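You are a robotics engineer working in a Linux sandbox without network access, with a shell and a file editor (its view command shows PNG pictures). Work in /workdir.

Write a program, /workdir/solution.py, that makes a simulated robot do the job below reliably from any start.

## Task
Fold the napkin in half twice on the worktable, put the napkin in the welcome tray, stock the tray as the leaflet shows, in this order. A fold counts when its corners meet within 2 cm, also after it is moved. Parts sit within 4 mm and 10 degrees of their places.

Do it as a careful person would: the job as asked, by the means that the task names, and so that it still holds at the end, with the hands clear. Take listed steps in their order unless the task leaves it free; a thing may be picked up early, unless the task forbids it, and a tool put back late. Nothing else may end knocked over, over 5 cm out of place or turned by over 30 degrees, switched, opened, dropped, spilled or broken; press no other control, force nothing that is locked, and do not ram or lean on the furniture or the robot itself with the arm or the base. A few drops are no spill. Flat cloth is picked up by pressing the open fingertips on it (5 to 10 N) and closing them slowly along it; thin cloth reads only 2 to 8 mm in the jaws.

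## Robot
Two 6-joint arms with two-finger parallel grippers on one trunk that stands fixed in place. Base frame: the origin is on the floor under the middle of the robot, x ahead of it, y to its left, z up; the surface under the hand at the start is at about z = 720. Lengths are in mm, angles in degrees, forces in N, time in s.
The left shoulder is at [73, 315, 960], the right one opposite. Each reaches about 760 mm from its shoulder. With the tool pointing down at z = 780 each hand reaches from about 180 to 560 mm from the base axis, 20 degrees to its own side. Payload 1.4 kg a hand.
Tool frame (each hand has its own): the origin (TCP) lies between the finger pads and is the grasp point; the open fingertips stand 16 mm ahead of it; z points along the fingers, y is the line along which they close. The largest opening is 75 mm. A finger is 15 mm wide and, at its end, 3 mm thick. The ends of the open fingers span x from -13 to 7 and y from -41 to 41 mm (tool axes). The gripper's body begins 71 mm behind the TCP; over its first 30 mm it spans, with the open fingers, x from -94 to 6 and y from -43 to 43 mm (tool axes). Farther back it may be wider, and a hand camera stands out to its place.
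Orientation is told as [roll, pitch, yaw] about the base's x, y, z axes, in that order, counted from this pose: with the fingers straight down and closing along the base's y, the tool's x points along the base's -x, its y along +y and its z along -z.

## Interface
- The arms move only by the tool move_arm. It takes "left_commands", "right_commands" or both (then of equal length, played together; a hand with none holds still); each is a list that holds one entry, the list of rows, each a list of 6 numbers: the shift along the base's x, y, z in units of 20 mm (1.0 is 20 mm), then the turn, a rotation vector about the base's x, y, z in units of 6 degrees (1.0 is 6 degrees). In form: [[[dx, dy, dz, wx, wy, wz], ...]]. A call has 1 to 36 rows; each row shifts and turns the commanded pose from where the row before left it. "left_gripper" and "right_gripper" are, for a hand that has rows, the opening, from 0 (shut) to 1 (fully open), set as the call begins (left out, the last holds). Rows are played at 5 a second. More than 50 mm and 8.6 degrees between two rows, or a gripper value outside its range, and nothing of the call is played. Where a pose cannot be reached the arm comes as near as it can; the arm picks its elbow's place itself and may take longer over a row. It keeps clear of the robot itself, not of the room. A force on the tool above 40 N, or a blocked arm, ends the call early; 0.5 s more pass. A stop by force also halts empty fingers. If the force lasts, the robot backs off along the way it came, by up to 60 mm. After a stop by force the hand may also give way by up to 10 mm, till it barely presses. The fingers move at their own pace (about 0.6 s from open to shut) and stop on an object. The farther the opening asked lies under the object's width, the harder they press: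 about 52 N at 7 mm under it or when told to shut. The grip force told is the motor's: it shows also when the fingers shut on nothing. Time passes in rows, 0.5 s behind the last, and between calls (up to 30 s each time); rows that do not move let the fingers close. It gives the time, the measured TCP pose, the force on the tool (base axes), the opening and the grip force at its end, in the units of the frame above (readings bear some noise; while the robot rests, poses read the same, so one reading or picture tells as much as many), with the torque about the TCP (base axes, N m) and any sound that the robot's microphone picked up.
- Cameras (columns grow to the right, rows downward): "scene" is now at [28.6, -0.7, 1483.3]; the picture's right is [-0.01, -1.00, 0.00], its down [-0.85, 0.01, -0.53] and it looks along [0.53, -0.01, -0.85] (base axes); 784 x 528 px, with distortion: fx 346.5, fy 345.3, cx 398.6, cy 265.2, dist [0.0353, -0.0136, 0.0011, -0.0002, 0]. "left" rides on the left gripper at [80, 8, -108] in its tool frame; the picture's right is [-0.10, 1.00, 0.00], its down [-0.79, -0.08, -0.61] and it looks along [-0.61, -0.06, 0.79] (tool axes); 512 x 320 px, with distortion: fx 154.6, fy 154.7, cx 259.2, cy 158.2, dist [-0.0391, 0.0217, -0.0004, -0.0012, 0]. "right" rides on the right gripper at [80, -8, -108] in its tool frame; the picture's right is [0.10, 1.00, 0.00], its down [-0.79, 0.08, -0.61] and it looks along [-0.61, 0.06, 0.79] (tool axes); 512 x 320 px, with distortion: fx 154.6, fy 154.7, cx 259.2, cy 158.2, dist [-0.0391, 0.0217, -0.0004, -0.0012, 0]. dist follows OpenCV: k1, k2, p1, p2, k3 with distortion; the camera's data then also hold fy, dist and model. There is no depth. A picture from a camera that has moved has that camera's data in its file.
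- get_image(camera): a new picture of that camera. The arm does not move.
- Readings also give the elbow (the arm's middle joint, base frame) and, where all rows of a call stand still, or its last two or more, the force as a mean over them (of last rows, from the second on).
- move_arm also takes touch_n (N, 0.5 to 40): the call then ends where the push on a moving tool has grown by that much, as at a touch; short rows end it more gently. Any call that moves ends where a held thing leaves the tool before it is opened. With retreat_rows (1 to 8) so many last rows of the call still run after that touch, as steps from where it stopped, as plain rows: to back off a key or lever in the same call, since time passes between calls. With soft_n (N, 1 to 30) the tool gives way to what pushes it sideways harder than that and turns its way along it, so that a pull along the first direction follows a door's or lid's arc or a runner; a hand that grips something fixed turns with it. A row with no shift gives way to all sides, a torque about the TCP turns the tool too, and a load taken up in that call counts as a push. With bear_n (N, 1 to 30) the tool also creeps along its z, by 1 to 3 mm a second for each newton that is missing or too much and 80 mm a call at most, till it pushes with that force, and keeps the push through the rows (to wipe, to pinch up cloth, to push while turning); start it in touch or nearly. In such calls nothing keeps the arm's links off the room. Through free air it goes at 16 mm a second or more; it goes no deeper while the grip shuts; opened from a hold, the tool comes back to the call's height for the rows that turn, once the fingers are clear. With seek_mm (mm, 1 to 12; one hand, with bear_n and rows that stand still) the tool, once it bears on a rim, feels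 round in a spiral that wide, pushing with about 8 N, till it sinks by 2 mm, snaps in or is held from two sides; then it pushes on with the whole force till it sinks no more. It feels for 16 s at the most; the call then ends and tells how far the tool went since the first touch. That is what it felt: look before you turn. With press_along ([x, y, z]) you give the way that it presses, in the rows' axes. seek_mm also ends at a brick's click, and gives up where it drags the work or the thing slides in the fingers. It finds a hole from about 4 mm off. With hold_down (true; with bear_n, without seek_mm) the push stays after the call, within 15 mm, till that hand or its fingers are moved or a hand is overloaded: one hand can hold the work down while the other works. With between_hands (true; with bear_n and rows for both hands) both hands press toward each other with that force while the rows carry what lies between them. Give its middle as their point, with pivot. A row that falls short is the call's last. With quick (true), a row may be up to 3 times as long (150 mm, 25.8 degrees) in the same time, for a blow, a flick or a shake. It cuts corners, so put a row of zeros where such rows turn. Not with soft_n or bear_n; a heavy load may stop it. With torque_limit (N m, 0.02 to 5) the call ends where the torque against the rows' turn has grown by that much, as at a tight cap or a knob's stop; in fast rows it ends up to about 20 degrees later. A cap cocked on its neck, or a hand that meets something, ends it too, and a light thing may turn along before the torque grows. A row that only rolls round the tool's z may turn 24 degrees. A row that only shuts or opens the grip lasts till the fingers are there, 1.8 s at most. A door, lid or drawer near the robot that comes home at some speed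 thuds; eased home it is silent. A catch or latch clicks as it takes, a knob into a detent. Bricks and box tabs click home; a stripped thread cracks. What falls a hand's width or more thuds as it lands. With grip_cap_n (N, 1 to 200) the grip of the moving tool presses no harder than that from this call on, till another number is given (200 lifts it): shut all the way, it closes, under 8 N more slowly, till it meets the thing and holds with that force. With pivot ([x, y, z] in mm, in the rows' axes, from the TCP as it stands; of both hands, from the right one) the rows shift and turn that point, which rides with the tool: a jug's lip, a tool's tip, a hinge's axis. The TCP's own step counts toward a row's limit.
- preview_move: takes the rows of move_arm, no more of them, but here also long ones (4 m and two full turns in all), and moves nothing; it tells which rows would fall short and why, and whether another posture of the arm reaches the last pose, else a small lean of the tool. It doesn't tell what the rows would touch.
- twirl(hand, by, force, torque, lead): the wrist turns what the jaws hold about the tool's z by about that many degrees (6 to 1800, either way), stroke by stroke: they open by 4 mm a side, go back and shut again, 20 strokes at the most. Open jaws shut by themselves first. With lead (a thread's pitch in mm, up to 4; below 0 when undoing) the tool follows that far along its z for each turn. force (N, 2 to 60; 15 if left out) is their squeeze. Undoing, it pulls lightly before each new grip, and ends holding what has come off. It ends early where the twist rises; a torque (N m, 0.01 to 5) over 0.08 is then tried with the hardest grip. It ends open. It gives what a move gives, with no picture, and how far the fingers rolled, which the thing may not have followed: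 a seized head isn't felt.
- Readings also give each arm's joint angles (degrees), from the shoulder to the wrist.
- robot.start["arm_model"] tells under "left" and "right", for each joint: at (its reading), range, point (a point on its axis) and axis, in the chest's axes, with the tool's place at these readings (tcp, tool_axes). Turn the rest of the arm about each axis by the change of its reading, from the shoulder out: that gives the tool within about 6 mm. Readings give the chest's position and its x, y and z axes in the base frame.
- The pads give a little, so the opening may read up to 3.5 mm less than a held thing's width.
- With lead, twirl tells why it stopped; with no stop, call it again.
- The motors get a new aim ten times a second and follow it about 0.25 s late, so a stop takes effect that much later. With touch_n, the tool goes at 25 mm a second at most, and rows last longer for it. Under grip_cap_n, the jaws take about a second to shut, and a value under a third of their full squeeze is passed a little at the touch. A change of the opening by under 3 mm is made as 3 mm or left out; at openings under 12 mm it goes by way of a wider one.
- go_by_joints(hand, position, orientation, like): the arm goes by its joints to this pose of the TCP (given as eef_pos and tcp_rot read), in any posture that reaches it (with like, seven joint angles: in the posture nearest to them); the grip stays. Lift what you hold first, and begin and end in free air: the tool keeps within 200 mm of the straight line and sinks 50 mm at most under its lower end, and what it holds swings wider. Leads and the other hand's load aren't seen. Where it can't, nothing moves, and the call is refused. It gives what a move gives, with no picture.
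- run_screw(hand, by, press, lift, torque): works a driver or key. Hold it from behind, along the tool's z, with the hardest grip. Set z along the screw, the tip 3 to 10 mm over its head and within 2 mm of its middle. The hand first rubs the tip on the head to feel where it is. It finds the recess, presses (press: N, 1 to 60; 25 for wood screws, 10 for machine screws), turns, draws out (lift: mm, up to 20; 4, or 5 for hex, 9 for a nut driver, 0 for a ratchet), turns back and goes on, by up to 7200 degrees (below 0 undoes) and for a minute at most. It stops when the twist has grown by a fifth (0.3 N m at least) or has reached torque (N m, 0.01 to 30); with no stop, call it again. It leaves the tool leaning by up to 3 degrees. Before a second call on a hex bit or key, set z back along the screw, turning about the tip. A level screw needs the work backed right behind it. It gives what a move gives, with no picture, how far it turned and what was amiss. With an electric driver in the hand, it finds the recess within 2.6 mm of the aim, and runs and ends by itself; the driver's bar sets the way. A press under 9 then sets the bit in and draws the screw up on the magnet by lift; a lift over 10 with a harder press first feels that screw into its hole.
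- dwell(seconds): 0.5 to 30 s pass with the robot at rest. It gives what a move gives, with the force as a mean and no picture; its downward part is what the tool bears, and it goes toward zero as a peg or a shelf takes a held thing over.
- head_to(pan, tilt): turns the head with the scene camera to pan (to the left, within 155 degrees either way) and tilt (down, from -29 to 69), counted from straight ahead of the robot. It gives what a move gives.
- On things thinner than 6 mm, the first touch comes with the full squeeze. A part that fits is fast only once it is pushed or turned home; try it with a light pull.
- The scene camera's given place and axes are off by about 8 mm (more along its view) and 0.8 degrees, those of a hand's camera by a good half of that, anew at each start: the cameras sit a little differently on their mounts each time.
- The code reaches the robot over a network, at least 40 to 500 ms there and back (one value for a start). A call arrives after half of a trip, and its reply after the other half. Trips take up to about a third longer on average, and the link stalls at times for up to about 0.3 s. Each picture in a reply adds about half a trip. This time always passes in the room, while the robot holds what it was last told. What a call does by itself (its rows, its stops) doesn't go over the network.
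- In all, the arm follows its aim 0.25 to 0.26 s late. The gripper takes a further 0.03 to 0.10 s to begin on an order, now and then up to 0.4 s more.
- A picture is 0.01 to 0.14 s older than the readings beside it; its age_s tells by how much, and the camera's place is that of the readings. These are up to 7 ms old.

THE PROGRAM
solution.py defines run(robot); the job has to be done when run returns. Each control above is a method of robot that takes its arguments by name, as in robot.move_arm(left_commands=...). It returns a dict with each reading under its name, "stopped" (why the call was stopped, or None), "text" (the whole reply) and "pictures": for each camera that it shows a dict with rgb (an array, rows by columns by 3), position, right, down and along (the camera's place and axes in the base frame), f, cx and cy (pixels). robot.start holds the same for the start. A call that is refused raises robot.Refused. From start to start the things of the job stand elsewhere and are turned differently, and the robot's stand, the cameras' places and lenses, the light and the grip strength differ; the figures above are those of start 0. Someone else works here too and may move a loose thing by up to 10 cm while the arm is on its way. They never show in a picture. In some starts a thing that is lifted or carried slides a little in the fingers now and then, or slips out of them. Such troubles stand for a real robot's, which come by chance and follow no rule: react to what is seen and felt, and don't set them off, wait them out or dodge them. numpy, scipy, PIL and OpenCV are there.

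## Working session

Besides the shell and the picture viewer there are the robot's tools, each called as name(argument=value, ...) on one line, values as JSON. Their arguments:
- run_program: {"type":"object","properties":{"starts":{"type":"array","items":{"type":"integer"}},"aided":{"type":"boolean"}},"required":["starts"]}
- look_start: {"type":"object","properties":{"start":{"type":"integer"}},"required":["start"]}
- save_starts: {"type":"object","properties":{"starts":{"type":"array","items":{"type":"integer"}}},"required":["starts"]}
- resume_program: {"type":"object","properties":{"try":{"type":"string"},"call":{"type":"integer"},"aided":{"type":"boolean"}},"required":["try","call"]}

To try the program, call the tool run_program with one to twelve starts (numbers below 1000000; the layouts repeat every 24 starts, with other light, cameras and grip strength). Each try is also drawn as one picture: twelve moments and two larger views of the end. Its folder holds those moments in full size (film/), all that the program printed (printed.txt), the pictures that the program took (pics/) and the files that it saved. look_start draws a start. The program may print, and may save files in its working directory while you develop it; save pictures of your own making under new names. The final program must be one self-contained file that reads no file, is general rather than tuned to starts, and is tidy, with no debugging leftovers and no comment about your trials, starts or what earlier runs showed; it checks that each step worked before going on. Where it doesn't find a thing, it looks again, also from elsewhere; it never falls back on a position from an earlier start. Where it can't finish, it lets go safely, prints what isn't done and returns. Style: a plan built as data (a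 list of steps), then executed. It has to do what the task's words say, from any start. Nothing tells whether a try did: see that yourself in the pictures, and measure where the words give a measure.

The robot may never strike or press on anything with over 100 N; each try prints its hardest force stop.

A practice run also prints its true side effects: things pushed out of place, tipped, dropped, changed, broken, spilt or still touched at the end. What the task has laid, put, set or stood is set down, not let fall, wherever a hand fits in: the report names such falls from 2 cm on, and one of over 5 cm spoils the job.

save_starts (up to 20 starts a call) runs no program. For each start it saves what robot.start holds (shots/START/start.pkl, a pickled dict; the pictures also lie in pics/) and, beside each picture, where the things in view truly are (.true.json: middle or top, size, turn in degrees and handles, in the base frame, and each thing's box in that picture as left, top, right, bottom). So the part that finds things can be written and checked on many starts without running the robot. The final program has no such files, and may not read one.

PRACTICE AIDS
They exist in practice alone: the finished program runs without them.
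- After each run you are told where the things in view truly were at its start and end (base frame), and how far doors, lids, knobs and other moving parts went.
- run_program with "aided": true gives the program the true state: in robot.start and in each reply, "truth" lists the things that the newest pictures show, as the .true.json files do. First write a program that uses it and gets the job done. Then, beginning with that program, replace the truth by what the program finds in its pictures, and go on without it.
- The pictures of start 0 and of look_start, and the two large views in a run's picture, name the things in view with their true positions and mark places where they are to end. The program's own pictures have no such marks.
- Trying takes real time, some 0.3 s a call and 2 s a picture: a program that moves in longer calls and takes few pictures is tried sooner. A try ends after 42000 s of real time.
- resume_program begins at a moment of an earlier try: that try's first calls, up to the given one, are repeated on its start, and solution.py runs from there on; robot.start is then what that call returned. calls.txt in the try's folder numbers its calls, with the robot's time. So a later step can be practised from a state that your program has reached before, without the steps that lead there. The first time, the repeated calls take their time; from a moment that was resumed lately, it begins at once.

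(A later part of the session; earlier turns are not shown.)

run_program(starts=[1056,1058,1059,1061,1063,1065,1068,1070,1072,1073,1076,1078], aided=true)

```text
start 1056: the program ran to its end; ended at 1030 s after 422 calls; force stops 0; side effects: none; picture: runs/122_start1056/film.png
truly, at the start (base frame, mm): napkin middle [457.0, 40.0, 742.0], its own corners [[462.0, 38.0, 720.0], [503.0, -40.0, 725.0], [401.0, 6.0, 721.0], [464.0, 132.0, 721.0]], 20% lying open; worktable top [660.0, -5.0, 720.0], turned -90.0 degrees; welcome tray top [536.0, -276.0, 726.0], turned 166.0 degrees; welcome tray middle [521.0, -337.0, 734.0], turned 166.0 degrees; schnapps flask middle [333.0, 363.0, 790.0], turned -149.0 degrees; cranberry jam jar middle [661.0, 262.0, 740.0], turned -86.0 degrees; apricot jam jar middle [267.0, 301.0, 740.0], turned 87.0 degrees; little honey jar middle [602.0, 360.0, 753.0], turned -122.0 degrees; pewter cup middle [539.0, 404.0, 751.0], turned 52.0 degrees; pewter cup middle [424.0, 365.0, 751.0], turned -92.0 degrees; souvenir cow bell middle [422.0, 285.0, 757.0], turned -92.0 degrees; wooden heart middle [410.0, 481.0, 730.0], turned 179.0 degrees; pantry board middle [463.0, 324.0, 724.0], turned -92.0 degrees
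truly, at the end (base frame, mm): napkin middle [411.0, 52.0, 722.0], its own corners [[263.0, -80.0, 729.0], [545.0, -101.0, 721.0], [557.0, 194.0, 721.0], [275.0, 197.0, 731.0]], 94% lying open; worktable top [660.0, -5.0, 720.0], turned -90.0 degrees; welcome tray top [536.0, -276.0, 726.0], turned 166.0 degrees; welcome tray middle [521.0, -337.0, 734.0], turned 166.0 degrees; schnapps flask middle [333.0, 363.0, 790.0], turned -149.0 degrees; cranberry jam jar middle [661.0, 262.0, 740.0], turned -86.0 degrees; apricot jam jar middle [267.0, 301.0, 740.0], turned 87.0 degrees; little honey jar middle [602.0, 360.0, 753.0], turned -122.0 degrees; pewter cup middle [539.0, 404.0, 751.0], turned 52.0 degrees; pewter cup middle [424.0, 365.0, 751.0], turned -92.0 degrees; souvenir cow bell middle [422.0, 285.0, 757.0], turned -92.0 degrees; wooden heart middle [410.0, 481.0, 730.0], turned 179.0 degrees; pantry board middle [463.0, 324.0, 724.0], turned -92.0 degrees

start 1058: the program ran to its end; ended at 1035 s after 389 calls; force stops 0; side effects: none; picture: runs/122_start1058/film.png
truly, at the start (base frame, mm): napkin middle [507.0, 90.0, 742.0], its own corners [[512.0, 88.0, 720.0], [553.0, 10.0, 725.0], [451.0, 56.0, 721.0], [514.0, 182.0, 721.0]], 20% lying open; worktable top [710.0, 45.0, 720.0], turned -90.0 degrees; welcome tray top [589.0, -256.0, 726.0], turned 158.0 degrees; welcome tray middle [565.0, -314.0, 734.0], turned 158.0 degrees; schnapps flask middle [622.0, 447.0, 790.0], turned -78.0 degrees; cranberry jam jar middle [638.0, 369.0, 753.0], turned -78.0 degrees; apricot jam jar middle [387.0, 305.0, 753.0], turned -1.0 degrees; little honey jar middle [565.0, 354.0, 753.0], turned -78.0 degrees; pewter cup middle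 [501.0, 464.0, 751.0], turned 85.0 degrees; pewter cup middle [429.0, 436.0, 751.0], turned -13.0 degrees; souvenir cow bell middle [446.0, 292.0, 757.0], turned 97.0 degrees; wooden heart middle [394.0, 359.0, 759.0], turned -172.0 degrees; pantry board middle [522.0, 386.0, 724.0], turned -78.0 degrees
truly, at the end (base frame, mm): napkin middle [427.0, 72.0, 724.0], its own corners [[305.0, -80.0, 723.0], [331.0, 189.0, 737.0], [515.0, 225.0, 721.0], [515.0, -60.0, 723.0]], 75% lying open; worktable top [710.0, 45.0, 720.0], turned -90.0 degrees; welcome tray top [589.0, -256.0, 726.0], turned 158.0 degrees; welcome tray middle [565.0, -314.0, 734.0], turned 158.0 degrees; schnapps flask middle [622.0, 447.0, 790.0], turned -78.0 degrees; cranberry jam jar middle [638.0, 369.0, 753.0], turned -78.0 degrees; apricot jam jar middle [387.0, 305.0, 753.0], turned -1.0 degrees; little honey jar middle [565.0, 354.0, 753.0], turned -78.0 degrees; pewter cup middle [501.0, 464.0, 751.0], turned 85.0 degrees; pewter cup middle [429.0, 436.0, 751.0], turned -13.0 degrees; souvenir cow bell middle [446.0, 292.0, 757.0], turned 97.0 degrees; wooden heart middle [394.0, 359.0, 759.0], turned -172.0 degrees; pantry board middle [522.0, 386.0, 724.0], turned -78.0 degrees; welcome tray leaflet middle [830.0, 137.0, 853.0], turned -84.0 degrees

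start 1059: the program ran to its end; ended at 1184 s after 482 calls; force stops 0; side effects: none; picture: runs/122_start1059/film.png
truly, at the start (base frame, mm): napkin middle [457.0, 40.0, 742.0], its own corners [[462.0, 38.0, 720.0], [503.0, -40.0, 725.0], [401.0, 6.0, 721.0], [464.0, 132.0, 721.0]], 20% lying open; worktable top [660.0, -5.0, 720.0], turned -90.0 degrees; welcome tray top [536.0, -342.0, 726.0], turned 124.0 degrees; welcome tray middle [484.0, -378.0, 734.0], turned 124.0 degrees; schnapps flask middle [494.0, 492.0, 740.0], turned -1.0 degrees; cranberry jam jar middle [652.0, 255.0, 740.0], turned 93.0 degrees; apricot jam jar middle [351.0, 200.0, 740.0], turned 1.0 degrees; little honey jar middle [495.0, 290.0, 753.0], turned -90.0 degrees; pewter cup middle [495.0, 370.0, 751.0], turned -90.0 degrees; pewter cup middle [367.0, 412.0, 751.0], turned 123.0 degrees; souvenir cow bell middle [420.0, 290.0, 757.0], turned -90.0 degrees; wooden heart middle [280.0, 363.0, 730.0], turned 129.0 degrees; pantry board middle [460.0, 330.0, 724.0], turned -90.0 degrees
truly, at the end (base frame, mm): napkin middle [397.0, -3.0, 722.0], its own corners [[332.0, -152.0, 726.0], [330.0, -151.0, 726.0], [327.0, 140.0, 725.0], [326.0, 140.0, 726.0]], 51% lying open; worktable top [660.0, -5.0, 720.0], turned -90.0 degrees; welcome tray middle [484.0, -378.0, 734.0], turned 124.0 degrees; schnapps flask middle [494.0, 492.0, 740.0], turned -1.0 degrees; cranberry jam jar middle [652.0, 255.0, 740.0], turned 93.0 degrees; apricot jam jar middle [351.0, 200.0, 740.0], turned 1.0 degrees; little honey jar middle [495.0, 290.0, 753.0], turned -90.0 degrees; souvenir cow bell middle [420.0, 290.0, 757.0], turned -90.0 degrees; wooden heart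 middle [280.0, 363.0, 730.0], turned 129.0 degrees; pantry board middle [460.0, 330.0, 724.0], turned -90.0 degrees; welcome tray leaflet middle [783.0, 50.0, 853.0], turned -88.0 degrees

start 1061: the program ran to its end; ended at 1465 s after 664 calls; force stops 0; side effects: none; picture: runs/122_start1061/film.png
truly, at the start (base frame, mm): napkin middle [457.0, 40.0, 742.0], its own corners [[462.0, 38.0, 720.0], [503.0, -40.0, 725.0], [401.0, 6.0, 721.0], [464.0, 132.0, 721.0]], 20% lying open; worktable top [660.0, -5.0, 720.0], turned -90.0 degrees; welcome tray top [485.0, -279.0, 726.0], turned 180.0 degrees; welcome tray middle [485.0, -342.0, 734.0], turned 180.0 degrees; schnapps flask middle [541.0, 495.0, 740.0], turned 1.0 degrees; cranberry jam jar middle [592.0, 264.0, 753.0], turned -176.0 degrees; apricot jam jar middle [258.0, 251.0, 739.0], turned 107.0 degrees; little honey jar middle [644.0, 383.0, 740.0], turned -89.0 degrees; pewter cup middle [487.0, 371.0, 751.0], turned -88.0 degrees; pewter cup middle [398.0, 463.0, 736.0], turned -8.0 degrees; souvenir cow bell middle [415.0, 288.0, 757.0], turned -88.0 degrees; wooden heart middle [311.0, 468.0, 730.0], turned 8.0 degrees; pantry board middle [454.0, 329.0, 724.0], turned -88.0 degrees; welcome tray leaflet middle [721.0, -66.0, 853.0], turned -89.0 degrees
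truly, at the end (base frame, mm): napkin middle [468.0, -298.0, 734.0], its own corners [[379.0, -255.0, 736.0], [402.0, -225.0, 730.0], [404.0, -229.0, 728.0], [379.0, -265.0, 732.0]], 24% lying open; worktable top [660.0, -5.0, 720.0], turned -90.0 degrees; welcome tray top [485.0, -279.0, 726.0], turned 180.0 degrees; welcome tray middle [485.0, -342.0, 734.0], turned 180.0 degrees; schnapps flask middle [565.0, -487.0, 787.0], turned -29.0 degrees; cranberry jam jar middle [512.0, -487.0, 750.0], turned -119.0 degrees; apricot jam jar middle [458.0, -488.0, 750.0], turned -36.0 degrees; little honey jar middle [401.0, -487.0, 750.0], turned 175.0 degrees; pewter cup middle [566.0, -419.0, 748.0], turned -95.0 degrees; pewter cup middle [401.0, -418.0, 748.0], turned 130.0 degrees; souvenir cow bell middle [511.0, -419.0, 754.0], turned -179.0 degrees; wooden heart middle [454.0, -419.0, 756.0], turned -1.0 degrees

start 1063: the program ran to its end; ended at 1059 s after 459 calls; force stops 0; side effects: none; picture: runs/122_start1063/film.png
truly, at the start (base frame, mm): napkin middle [507.0, -110.0, 742.0], its own corners [[512.0, -112.0, 720.0], [553.0, -190.0, 725.0], [451.0, -144.0, 721.0], [514.0, -18.0, 721.0]], 20% lying open; worktable top [710.0, -155.0, 720.0], turned -90.0 degrees; welcome tray top [506.0, -583.0, 726.0], turned -81.0 degrees; welcome tray middle [568.0, -573.0, 734.0], turned -81.0 degrees; schnapps flask middle [639.0, 242.0, 790.0], turned -35.0 degrees; cranberry jam jar middle [654.0, 165.0, 753.0], turned 92.0 degrees; apricot jam jar middle [378.0, 53.0, 740.0], turned 176.0 degrees; little honey jar middle [547.0, 137.0, 753.0], turned -92.0 degrees; pewter cup middle [408.0, 206.0, 751.0], turned 5.0 degrees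; pewter cup middle [549.0, 315.0, 736.0], turned 173.0 degrees; souvenir cow bell middle [472.0, 140.0, 757.0], turned -92.0 degrees; wooden heart middle [413.0, 261.0, 759.0], turned 108.0 degrees; pantry board middle [513.0, 178.0, 724.0], turned -92.0 degrees
truly, at the end (base frame, mm): napkin middle [549.0, -131.0, 726.0], its own corners [[448.0, -180.0, 723.0], [625.0, 19.0, 727.0], [431.0, -36.0, 721.0], [461.0, -271.0, 721.0]], 46% lying open; worktable top [710.0, -155.0, 720.0], turned -90.0 degrees; welcome tray middle [510.0, -469.0, 734.0], turned -82.0 degrees; schnapps flask middle [640.0, 242.0, 790.0], turned -36.0 degrees; little honey jar middle [547.0, 138.0, 753.0], turned -92.0 degrees; pewter cup middle [408.0, 207.0, 751.0], turned 4.0 degrees; souvenir cow bell middle [472.0, 141.0, 757.0], turned -92.0 degrees; pantry board middle [513.0, 179.0, 724.0], turned -92.0 degrees; welcome tray leaflet middle [836.0, -97.0, 853.0], turned -84.0 degrees

start 1065: the program ran to its end; ended at 998 s after 416 calls; force stops 0; side effects: none; picture: runs/122_start1065/film.png
truly, at the start (base frame, mm): napkin middle [507.0, -110.0, 742.0], its own corners [[512.0, -112.0, 720.0], [553.0, -190.0, 725.0], [451.0, -144.0, 721.0], [514.0, -18.0, 721.0]], 20% lying open; worktable top [710.0, -155.0, 720.0], turned -90.0 degrees; welcome tray top [520.0, -568.0, 726.0], turned -16.0 degrees; welcome tray middle [537.0, -507.0, 734.0], turned -16.0 degrees; schnapps flask middle [644.0, 270.0, 790.0], turned 3.0 degrees; cranberry jam jar middle [699.0, 158.0, 740.0], turned 92.0 degrees; apricot jam jar middle [399.0, 180.0, 753.0], turned -168.0 degrees; little honey jar middle [541.0, 152.0, 753.0], turned -90.0 degrees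; pewter cup middle [548.0, 261.0, 751.0], turned -29.0 degrees; pewter cup middle [380.0, 58.0, 736.0], turned 178.0 degrees; souvenir cow bell middle [466.0, 153.0, 757.0], turned -90.0 degrees; wooden heart middle [369.0, 243.0, 759.0], turned 150.0 degrees; pantry board middle [507.0, 193.0, 724.0], turned -90.0 degrees
truly, at the end (base frame, mm): napkin middle [460.0, -78.0, 722.0], its own corners [[615.0, 58.0, 721.0], [591.0, -223.0, 721.0], [306.0, -218.0, 732.0], [326.0, 74.0, 721.0]], 95% lying open; worktable top [710.0, -155.0, 720.0], turned -90.0 degrees; welcome tray top [493.0, -561.0, 726.0], turned -17.0 degrees; welcome tray middle [511.0, -501.0, 734.0], turned -17.0 degrees; schnapps flask middle [644.0, 270.0, 790.0], turned 3.0 degrees; cranberry jam jar middle [699.0, 158.0, 740.0], turned 92.0 degrees; apricot jam jar middle [399.0, 180.0, 753.0], turned -168.0 degrees; little honey jar middle [541.0, 152.0, 753.0], turned -90.0 degrees; pewter cup middle [548.0, 261.0, 751.0], turned -29.0 degrees; pewter cup middle [437.0, 370.0, 742.0], turned -97.0 degrees; souvenir cow bell middle [466.0, 153.0, 757.0], turned -90.0 degrees; wooden heart middle [369.0, 243.0, 759.0], turned 150.0 degrees; pantry board middle [507.0, 193.0, 724.0], turned -90.0 degrees; welcome tray leaflet middle [876.0, -94.0, 853.0], turned -108.0 degrees

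start 1068: the program ran to its end; ended at 1001 s after 432 calls; force stops 0; side effects: none; picture: runs/122_start1068/film.png
truly, at the start (base frame, mm): napkin middle [507.0, 90.0, 742.0], its own corners [[512.0, 88.0, 720.0], [553.0, 10.0, 725.0], [451.0, 56.0, 721.0], [514.0, 182.0, 721.0]], 20% lying open; worktable top [710.0, 45.0, 720.0], turned -90.0 degrees; welcome tray top [476.0, -158.0, 726.0], turned -173.0 degrees; welcome tray middle [484.0, -220.0, 734.0], turned -173.0 degrees; schnapps flask middle [739.0, 458.0, 740.0], turned -86.0 degrees; cranberry jam jar middle [662.0, 263.0, 740.0], turned 9.0 degrees; apricot jam jar middle [397.0, 311.0, 753.0], turned 63.0 degrees; little honey jar middle [552.0, 342.0, 753.0], turned -86.0 degrees; pewter cup middle [659.0, 370.0, 751.0], turned 114.0 degrees; pewter cup middle [460.0, 437.0, 751.0], turned -21.0 degrees; souvenir cow bell middle [478.0, 337.0, 757.0], turned -86.0 degrees; wooden heart middle [587.0, 460.0, 759.0], turned -92.0 degrees
truly, at the end (base frame, mm): napkin middle [577.0, 131.0, 730.0], its own corners [[552.0, 201.0, 721.0], [483.0, 21.0, 732.0], [620.0, -35.0, 721.0], [567.0, 217.0, 723.0]], 34% lying open; worktable top [710.0, 45.0, 720.0], turned -90.0 degrees; welcome tray top [477.0, -184.0, 726.0], turned -172.0 degrees; welcome tray middle [485.0, -247.0, 734.0], turned -172.0 degrees; schnapps flask middle [739.0, 458.0, 740.0], turned -86.0 degrees; cranberry jam jar middle [425.0, 553.0, 740.0], turned 1.0 degrees; apricot jam jar middle [397.0, 311.0, 753.0], turned 63.0 degrees; little honey jar middle [552.0, 342.0, 753.0], turned -86.0 degrees; pewter cup middle [659.0, 370.0, 751.0], turned 114.0 degrees; souvenir cow bell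 middle [478.0, 337.0, 757.0], turned -86.0 degrees; pantry board middle [515.0, 380.0, 724.0], turned -86.0 degrees; welcome tray leaflet middle [877.0, 30.0, 853.0], turned -109.0 degrees

start 1070: the program ran to its end; ended at 995 s after 379 calls; force stops 0; side effects: none; picture: runs/122_start1070/film.png
truly, at the start (base frame, mm): napkin middle [407.0, 90.0, 742.0], its own corners [[412.0, 88.0, 720.0], [453.0, 10.0, 725.0], [351.0, 56.0, 721.0], [414.0, 182.0, 721.0]], 20% lying open; worktable top [610.0, 45.0, 720.0], turned -90.0 degrees; welcome tray top [616.0, -349.0, 726.0], turned 78.0 degrees; welcome tray middle [554.0, -336.0, 734.0], turned 78.0 degrees; schnapps flask middle [561.0, 532.0, 740.0], turned -4.0 degrees; cranberry jam jar middle [539.0, 293.0, 753.0], turned -7.0 degrees; apricot jam jar middle [273.0, 306.0, 753.0], turned 5.0 degrees; little honey jar middle [439.0, 336.0, 753.0], turned -92.0 degrees; pewter cup middle [518.0, 502.0, 736.0], turned 0.0 degrees; pewter cup middle [367.0, 419.0, 751.0], turned -92.0 degrees; souvenir cow bell middle [265.0, 375.0, 757.0], turned -2.0 degrees; wooden heart middle [297.0, 422.0, 759.0], turned -92.0 degrees; pantry board middle [405.0, 378.0, 724.0], turned -92.0 degrees
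truly, at the end (base frame, mm): napkin middle [402.0, 13.0, 730.0], its own corners [[352.0, -9.0, 721.0], [305.0, 6.0, 728.0], [316.0, 25.0, 721.0], [311.0, 11.0, 721.0]], 24% lying open; worktable top [610.0, 45.0, 720.0], turned -90.0 degrees; welcome tray top [616.0, -349.0, 726.0], turned 78.0 degrees; welcome tray middle [554.0, -336.0, 734.0], turned 78.0 degrees; schnapps flask middle [561.0, 532.0, 740.0], turned -4.0 degrees; cranberry jam jar middle [539.0, 293.0, 753.0], turned -7.0 degrees; apricot jam jar middle [273.0, 306.0, 753.0], turned 5.0 degrees; little honey jar middle [439.0, 336.0, 753.0], turned -92.0 degrees; pewter cup middle [518.0, 502.0, 736.0], turned 0.0 degrees; souvenir cow bell middle [265.0, 375.0, 757.0], turned -2.0 degrees; pantry board middle [405.0, 378.0, 724.0], turned -92.0 degrees; welcome tray leaflet middle [758.0, 45.0, 853.0], turned -84.0 degrees

start 1072: the program ran to its end; ended at 1046 s after 453 calls; force stops 1, the hardest at 40 N; side effects: none; picture: runs/122_start1072/film.png
truly, at the start (base frame, mm): napkin middle [407.0, 40.0, 742.0], its own corners [[412.0, 38.0, 720.0], [453.0, -40.0, 725.0], [351.0, 6.0, 721.0], [414.0, 132.0, 721.0]], 20% lying open; worktable top [610.0, -5.0, 720.0], turned -90.0 degrees; welcome tray top [545.0, -390.0, 726.0], turned 104.0 degrees; welcome tray middle [483.0, -405.0, 734.0], turned 104.0 degrees; schnapps flask middle [539.0, 496.0, 740.0], turned 2.0 degrees; cranberry jam jar middle [551.0, 266.0, 753.0], turned 166.0 degrees; apricot jam jar middle [261.0, 265.0, 753.0], turned -21.0 degrees; little honey jar middle [445.0, 290.0, 753.0], turned -90.0 degrees; pewter cup middle [278.0, 411.0, 751.0], turned 143.0 degrees; pewter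 cup middle [370.0, 370.0, 751.0], turned -90.0 degrees; souvenir cow bell middle [370.0, 290.0, 757.0], turned -90.0 degrees; wooden heart middle [267.0, 329.0, 759.0], turned -140.0 degrees; pantry board middle [410.0, 330.0, 724.0], turned -90.0 degrees; welcome tray leaflet middle [719.0, 55.0, 853.0], turned -87.0 degrees
truly, at the end (base frame, mm): napkin middle [394.0, 14.0, 723.0], its own corners [[295.0, 159.0, 721.0], [253.0, -112.0, 725.0], [538.0, -138.0, 721.0], [531.0, 156.0, 725.0]], 85% lying open; worktable top [610.0, -5.0, 720.0], turned -90.0 degrees; welcome tray top [545.0, -390.0, 726.0], turned 104.0 degrees; welcome tray middle [483.0, -405.0, 734.0], turned 104.0 degrees; cranberry jam jar middle [551.0, 266.0, 753.0], turned 166.0 degrees; apricot jam jar middle [261.0, 265.0, 753.0], turned -21.0 degrees; little honey jar middle [445.0, 290.0, 753.0], turned -90.0 degrees; pewter cup middle [278.0, 411.0, 751.0], turned 143.0 degrees; pewter cup middle [370.0, 370.0, 751.0], turned -90.0 degrees; souvenir cow bell middle [370.0, 290.0, 757.0], turned -90.0 degrees; wooden heart middle [267.0, 329.0, 759.0], turned -140.0 degrees; pantry board middle [410.0, 330.0, 724.0], turned -90.0 degrees; welcome tray leaflet middle [719.0, 55.0, 853.0], turned -87.0 degrees

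start 1073: the program ran to its end; ended at 1065 s after 424 calls; force stops 0; side effects: none; picture: runs/122_start1073/film.png
truly, at the start (base frame, mm): napkin middle [457.0, 90.0, 742.0], its own corners [[462.0, 88.0, 720.0], [503.0, 10.0, 725.0], [401.0, 56.0, 721.0], [464.0, 182.0, 721.0]], 20% lying open; worktable top [660.0, 45.0, 720.0], turned -90.0 degrees; welcome tray top [471.0, -310.0, 726.0], turned -2.0 degrees; welcome tray middle [474.0, -247.0, 734.0], turned -2.0 degrees; schnapps flask middle [688.0, 488.0, 740.0], turned 134.0 degrees; cranberry jam jar middle [660.0, 306.0, 740.0], turned -88.0 degrees; apricot jam jar middle [304.0, 279.0, 749.0], turned 84.0 degrees; little honey jar middle [495.0, 340.0, 753.0], turned -90.0 degrees; pewter cup middle [325.0, 385.0, 751.0], turned -87.0 degrees; pewter cup middle [471.0, 451.0, 751.0], turned -35.0 degrees; souvenir cow bell middle [353.0, 446.0, 757.0], turned -103.0 degrees; wooden heart middle [647.0, 407.0, 730.0], turned -75.0 degrees; pantry board middle [460.0, 380.0, 724.0], turned -90.0 degrees
truly, at the end (base frame, mm): napkin middle [419.0, 104.0, 724.0], its own corners [[523.0, 0.0, 721.0], [524.0, 186.0, 721.0], [280.0, 255.0, 721.0], [283.0, 23.0, 726.0]], 76% lying open; worktable top [660.0, 45.0, 720.0], turned -90.0 degrees; welcome tray top [471.0, -310.0, 726.0], turned -2.0 degrees; welcome tray middle [474.0, -247.0, 734.0], turned -2.0 degrees; schnapps flask middle [688.0, 488.0, 740.0], turned 134.0 degrees; cranberry jam jar middle [660.0, 306.0, 740.0], turned -88.0 degrees; apricot jam jar middle [375.0, 551.0, 744.0], turned 88.0 degrees; little honey jar middle [495.0, 340.0, 753.0], turned -90.0 degrees; pewter cup middle [325.0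, 385.0, 751.0], turned -87.0 degrees; pewter cup middle [471.0, 451.0, 751.0], turned -35.0 degrees; souvenir cow bell middle [353.0, 446.0, 757.0], turned -103.0 degrees; wooden heart middle [647.0, 407.0, 730.0], turned -75.0 degrees; pantry board middle [460.0, 380.0, 724.0], turned -90.0 degrees; welcome tray leaflet middle [801.0, 18.0, 853.0], turned -84.0 degrees

start 1076: the program ran to its end; ended at 1038 s after 460 calls; force stops 0; side effects: none; picture: runs/122_start1076/film.png
truly, at the start (base frame, mm): napkin middle [507.0, -110.0, 742.0], its own corners [[512.0, -112.0, 720.0], [553.0, -190.0, 725.0], [451.0, -144.0, 721.0], [514.0, -18.0, 721.0]], 20% lying open; worktable top [710.0, -155.0, 720.0], turned -90.0 degrees; welcome tray top [565.0, -354.0, 726.0], turned 177.0 degrees; welcome tray middle [562.0, -417.0, 734.0], turned 177.0 degrees; schnapps flask middle [637.0, 217.0, 790.0], turned -96.0 degrees; cranberry jam jar middle [645.0, 45.0, 740.0], turned 170.0 degrees; apricot jam jar middle [401.0, 195.0, 753.0], turned -173.0 degrees; little honey jar middle [554.0, 145.0, 753.0], turned -96.0 degrees; pewter cup middle [561.0, 312.0, 736.0], turned -4.0 degrees; pewter cup middle [487.0, 232.0, 751.0], turned -96.0 degrees; souvenir cow bell middle [479.0, 153.0, 757.0], turned -96.0 degrees; wooden heart middle [435.0, 268.0, 759.0], turned -135.0 degrees; pantry board middle [523.0, 189.0, 724.0], turned -96.0 degrees
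truly, at the end (base frame, mm): napkin middle [558.0, -103.0, 727.0], its own corners [[527.0, -5.0, 726.0], [521.0, -220.0, 725.0], [429.0, -149.0, 721.0], [548.0, 18.0, 721.0]], 45% lying open; worktable top [710.0, -155.0, 720.0], turned -90.0 degrees; welcome tray top [443.0, -384.0, 726.0], turned 177.0 degrees; welcome tray middle [439.0, -447.0, 734.0], turned 177.0 degrees; schnapps flask middle [637.0, 217.0, 790.0], turned -96.0 degrees; apricot jam jar middle [401.0, 195.0, 753.0], turned -173.0 degrees; little honey jar middle [554.0, 145.0, 753.0], turned -96.0 degrees; pewter cup middle [561.0, 312.0, 736.0], turned -4.0 degrees; souvenir cow bell middle [479.0, 153.0, 757.0], turned -96.0 degrees; pantry board middle [523.0, 189.0, 724.0], turned -96.0 degrees; welcome tray leaflet middle [844.0, -68.0, 853.0], turned -82.0 degrees

start 1078: the program ran to its end; ended at 1084 s after 432 calls; force stops 0; side effects: none; picture: runs/122_start1078/film.png
truly, at the start (base frame, mm): napkin middle [507.0, -10.0, 742.0], its own corners [[512.0, -12.0, 720.0], [553.0, -90.0, 725.0], [451.0, -44.0, 721.0], [514.0, 82.0, 721.0]], 20% lying open; worktable top [710.0, -55.0, 720.0], turned -90.0 degrees; welcome tray top [488.0, -397.0, 726.0], turned -100.0 degrees; welcome tray middle [550.0, -408.0, 734.0], turned -100.0 degrees; schnapps flask middle [611.0, 434.0, 740.0], turned 1.0 degrees; cranberry jam jar middle [620.0, 240.0, 753.0], turned -90.0 degrees; apricot jam jar middle [388.0, 218.0, 753.0], turned -89.0 degrees; little honey jar middle [313.0, 330.0, 739.0], turned -91.0 degrees; pewter cup middle [545.0, 320.0, 751.0], turned -90.0 degrees; pewter cup middle [473.0, 347.0, 751.0], turned 90.0 degrees; souvenir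 cow bell middle [470.0, 240.0, 757.0], turned -90.0 degrees; wooden heart middle [412.0, 352.0, 759.0], turned 38.0 degrees; pantry board middle [510.0, 280.0, 724.0], turned -90.0 degrees
truly, at the end (base frame, mm): napkin middle [434.0, -6.0, 729.0], its own corners [[338.0, -2.0, 721.0], [344.0, -22.0, 723.0], [339.0, -20.0, 721.0], [343.0, 33.0, 725.0]], 25% lying open; worktable top [710.0, -55.0, 720.0], turned -90.0 degrees; welcome tray middle [519.0, -403.0, 734.0], turned -100.0 degrees; schnapps flask middle [611.0, 434.0, 740.0], turned 1.0 degrees; cranberry jam jar middle [620.0, 240.0, 753.0], turned -90.0 degrees; apricot jam jar middle [388.0, 218.0, 753.0], turned -89.0 degrees; little honey jar middle [313.0, 330.0, 739.0], turned -91.0 degrees; pewter cup middle [545.0, 320.0, 751.0], turned -90.0 degrees; pewter cup middle [473.0, 347.0, 751.0], turned 90.0 degrees; souvenir cow bell middle [470.0, 240.0, 757.0], turned -90.0 degrees; wooden heart middle [412.0, 352.0, 759.0], turned 38.0 degrees; pantry board middle [510.0, 280.0, 724.0], turned -90.0 degrees; welcome tray leaflet middle [866.0, 12.0, 853.0], turned -100.0 degrees
```

```bash
cd /workdir/dev; cat l13.sh; ls /workdir/runs | grep '^122'; cat p_lab14.py
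```

```text
#!/bin/bash
for d in /workdir/runs/$1_*; do echo "== ${d##*start}: $(grep -E "DID|TRIAL|TROUBLE|LATE|Error" $d/log.txt | sed -E 's/^\[([0-9]+)[^]]*\] DID spread/\1 sp/; s/^\[[^]]*\]//; s/ +/ /g; s/DID |TRIAL |fold_|stopped in //g; s/ xy.*//; s/(sp [A-Za-z]+) gaps.*/\1/; s/gaps //; s/the commanded.*//; s/True/+/; s/False/-/; s/ ?[23][0-9][0-9][],]//g; s/TROUBLE (.{40}).*/!\1/' | tr '\n' ';' | cut -c1-520)"; done
122_start1056
122_start1058
122_start1059
122_start1061
122_start1063
122_start1065
122_start1068
122_start1070
122_start1072
122_start1073
122_start1076
122_start1078
import sys; sys.path.insert(0,'/workdir/dev')
from hl import *
import hs
LIMIT=3000
class Late(BaseException): pass
_o=Worker.observe
def observe(s):
    if time.time()-STATE['t0']>LIMIT: raise Late
    _o(s)
Worker.observe=observe
_c=Body.picture
def pic(s,c):
    if time.time()-STATE['t0']>LIMIT+200: raise Late
    return _c(s,c)
Body.picture=pic
def stored(f):
    def g(s,*a): store(s,f"{f.__name__}_{STATE['n']}"); return f(s,*a)
    g.__name__=f.__name__; return g
def stage_hooks(w,other):
    def hook(tag,*a):
        other(tag,*a); P=list(STATE.get('P',{}).values())
        if tag=='hang' and w.layers>1 and (P[0].exact or P[0].anchor is not None) or tag in('lifted',) and P[0].squeeze<30:
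            keep(w.body.picture('scene').placed(w.head.p,w.head.R),'stage',stage=tag,layers=w.layers,pinches=P,poses=[x.pose for x in STATE['P']],openings=[x.opening for x in STATE['P']])
            log('  STAGE',w.layers,tag,nap_state(),[x.opening for x in STATE['P']])
            if tag in('lifted',): keep(w.glance(*STATE['P']),'hstage',stage=tag)
    return hook
_i=Job.__init__
def init(s,robot): _i(s,robot); part_hooks(s,stage_hooks(s,nap_hooks(s)))
Job.__init__=init
def rehangs(w):
    P=w.choose_pinches({w.right:w.by_tip()},10,range(0,46,5)); far=np.clip(490,w.table.low[0]+215,w.table.low[0]+250)
    for dip,y,rolls in itertools.product(w.dips(),w.tracks(170,190)[:8],((0,0,0,20,20),(15,20,15,20,20))) if P else ():
        yield w.plan_lay(P,w.over_edge(np.array([far,y,TABLE_Z]),180,dip),Y,0.,1.0,rolls)
def fold_again(w):
    Job.fold_again(w); w.see_cloth()
    if not w.is_packet() and w.measures()[0].max()<190:
        STATE['pics'][-1].update(what='fold_again',ok=False); log('DID first False',nap_state()); w.lay(first(rehangs(w),'no rehang'))
@guarded
def run(robot):
    w=Job(robot)
    try: w.carry_out([replace(st,work=stored(fold_again if st.work is Job.fold_again else st.work)) if st.shape else st for st in PLAN]); log('END')
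    except Late: log('LATE')
```

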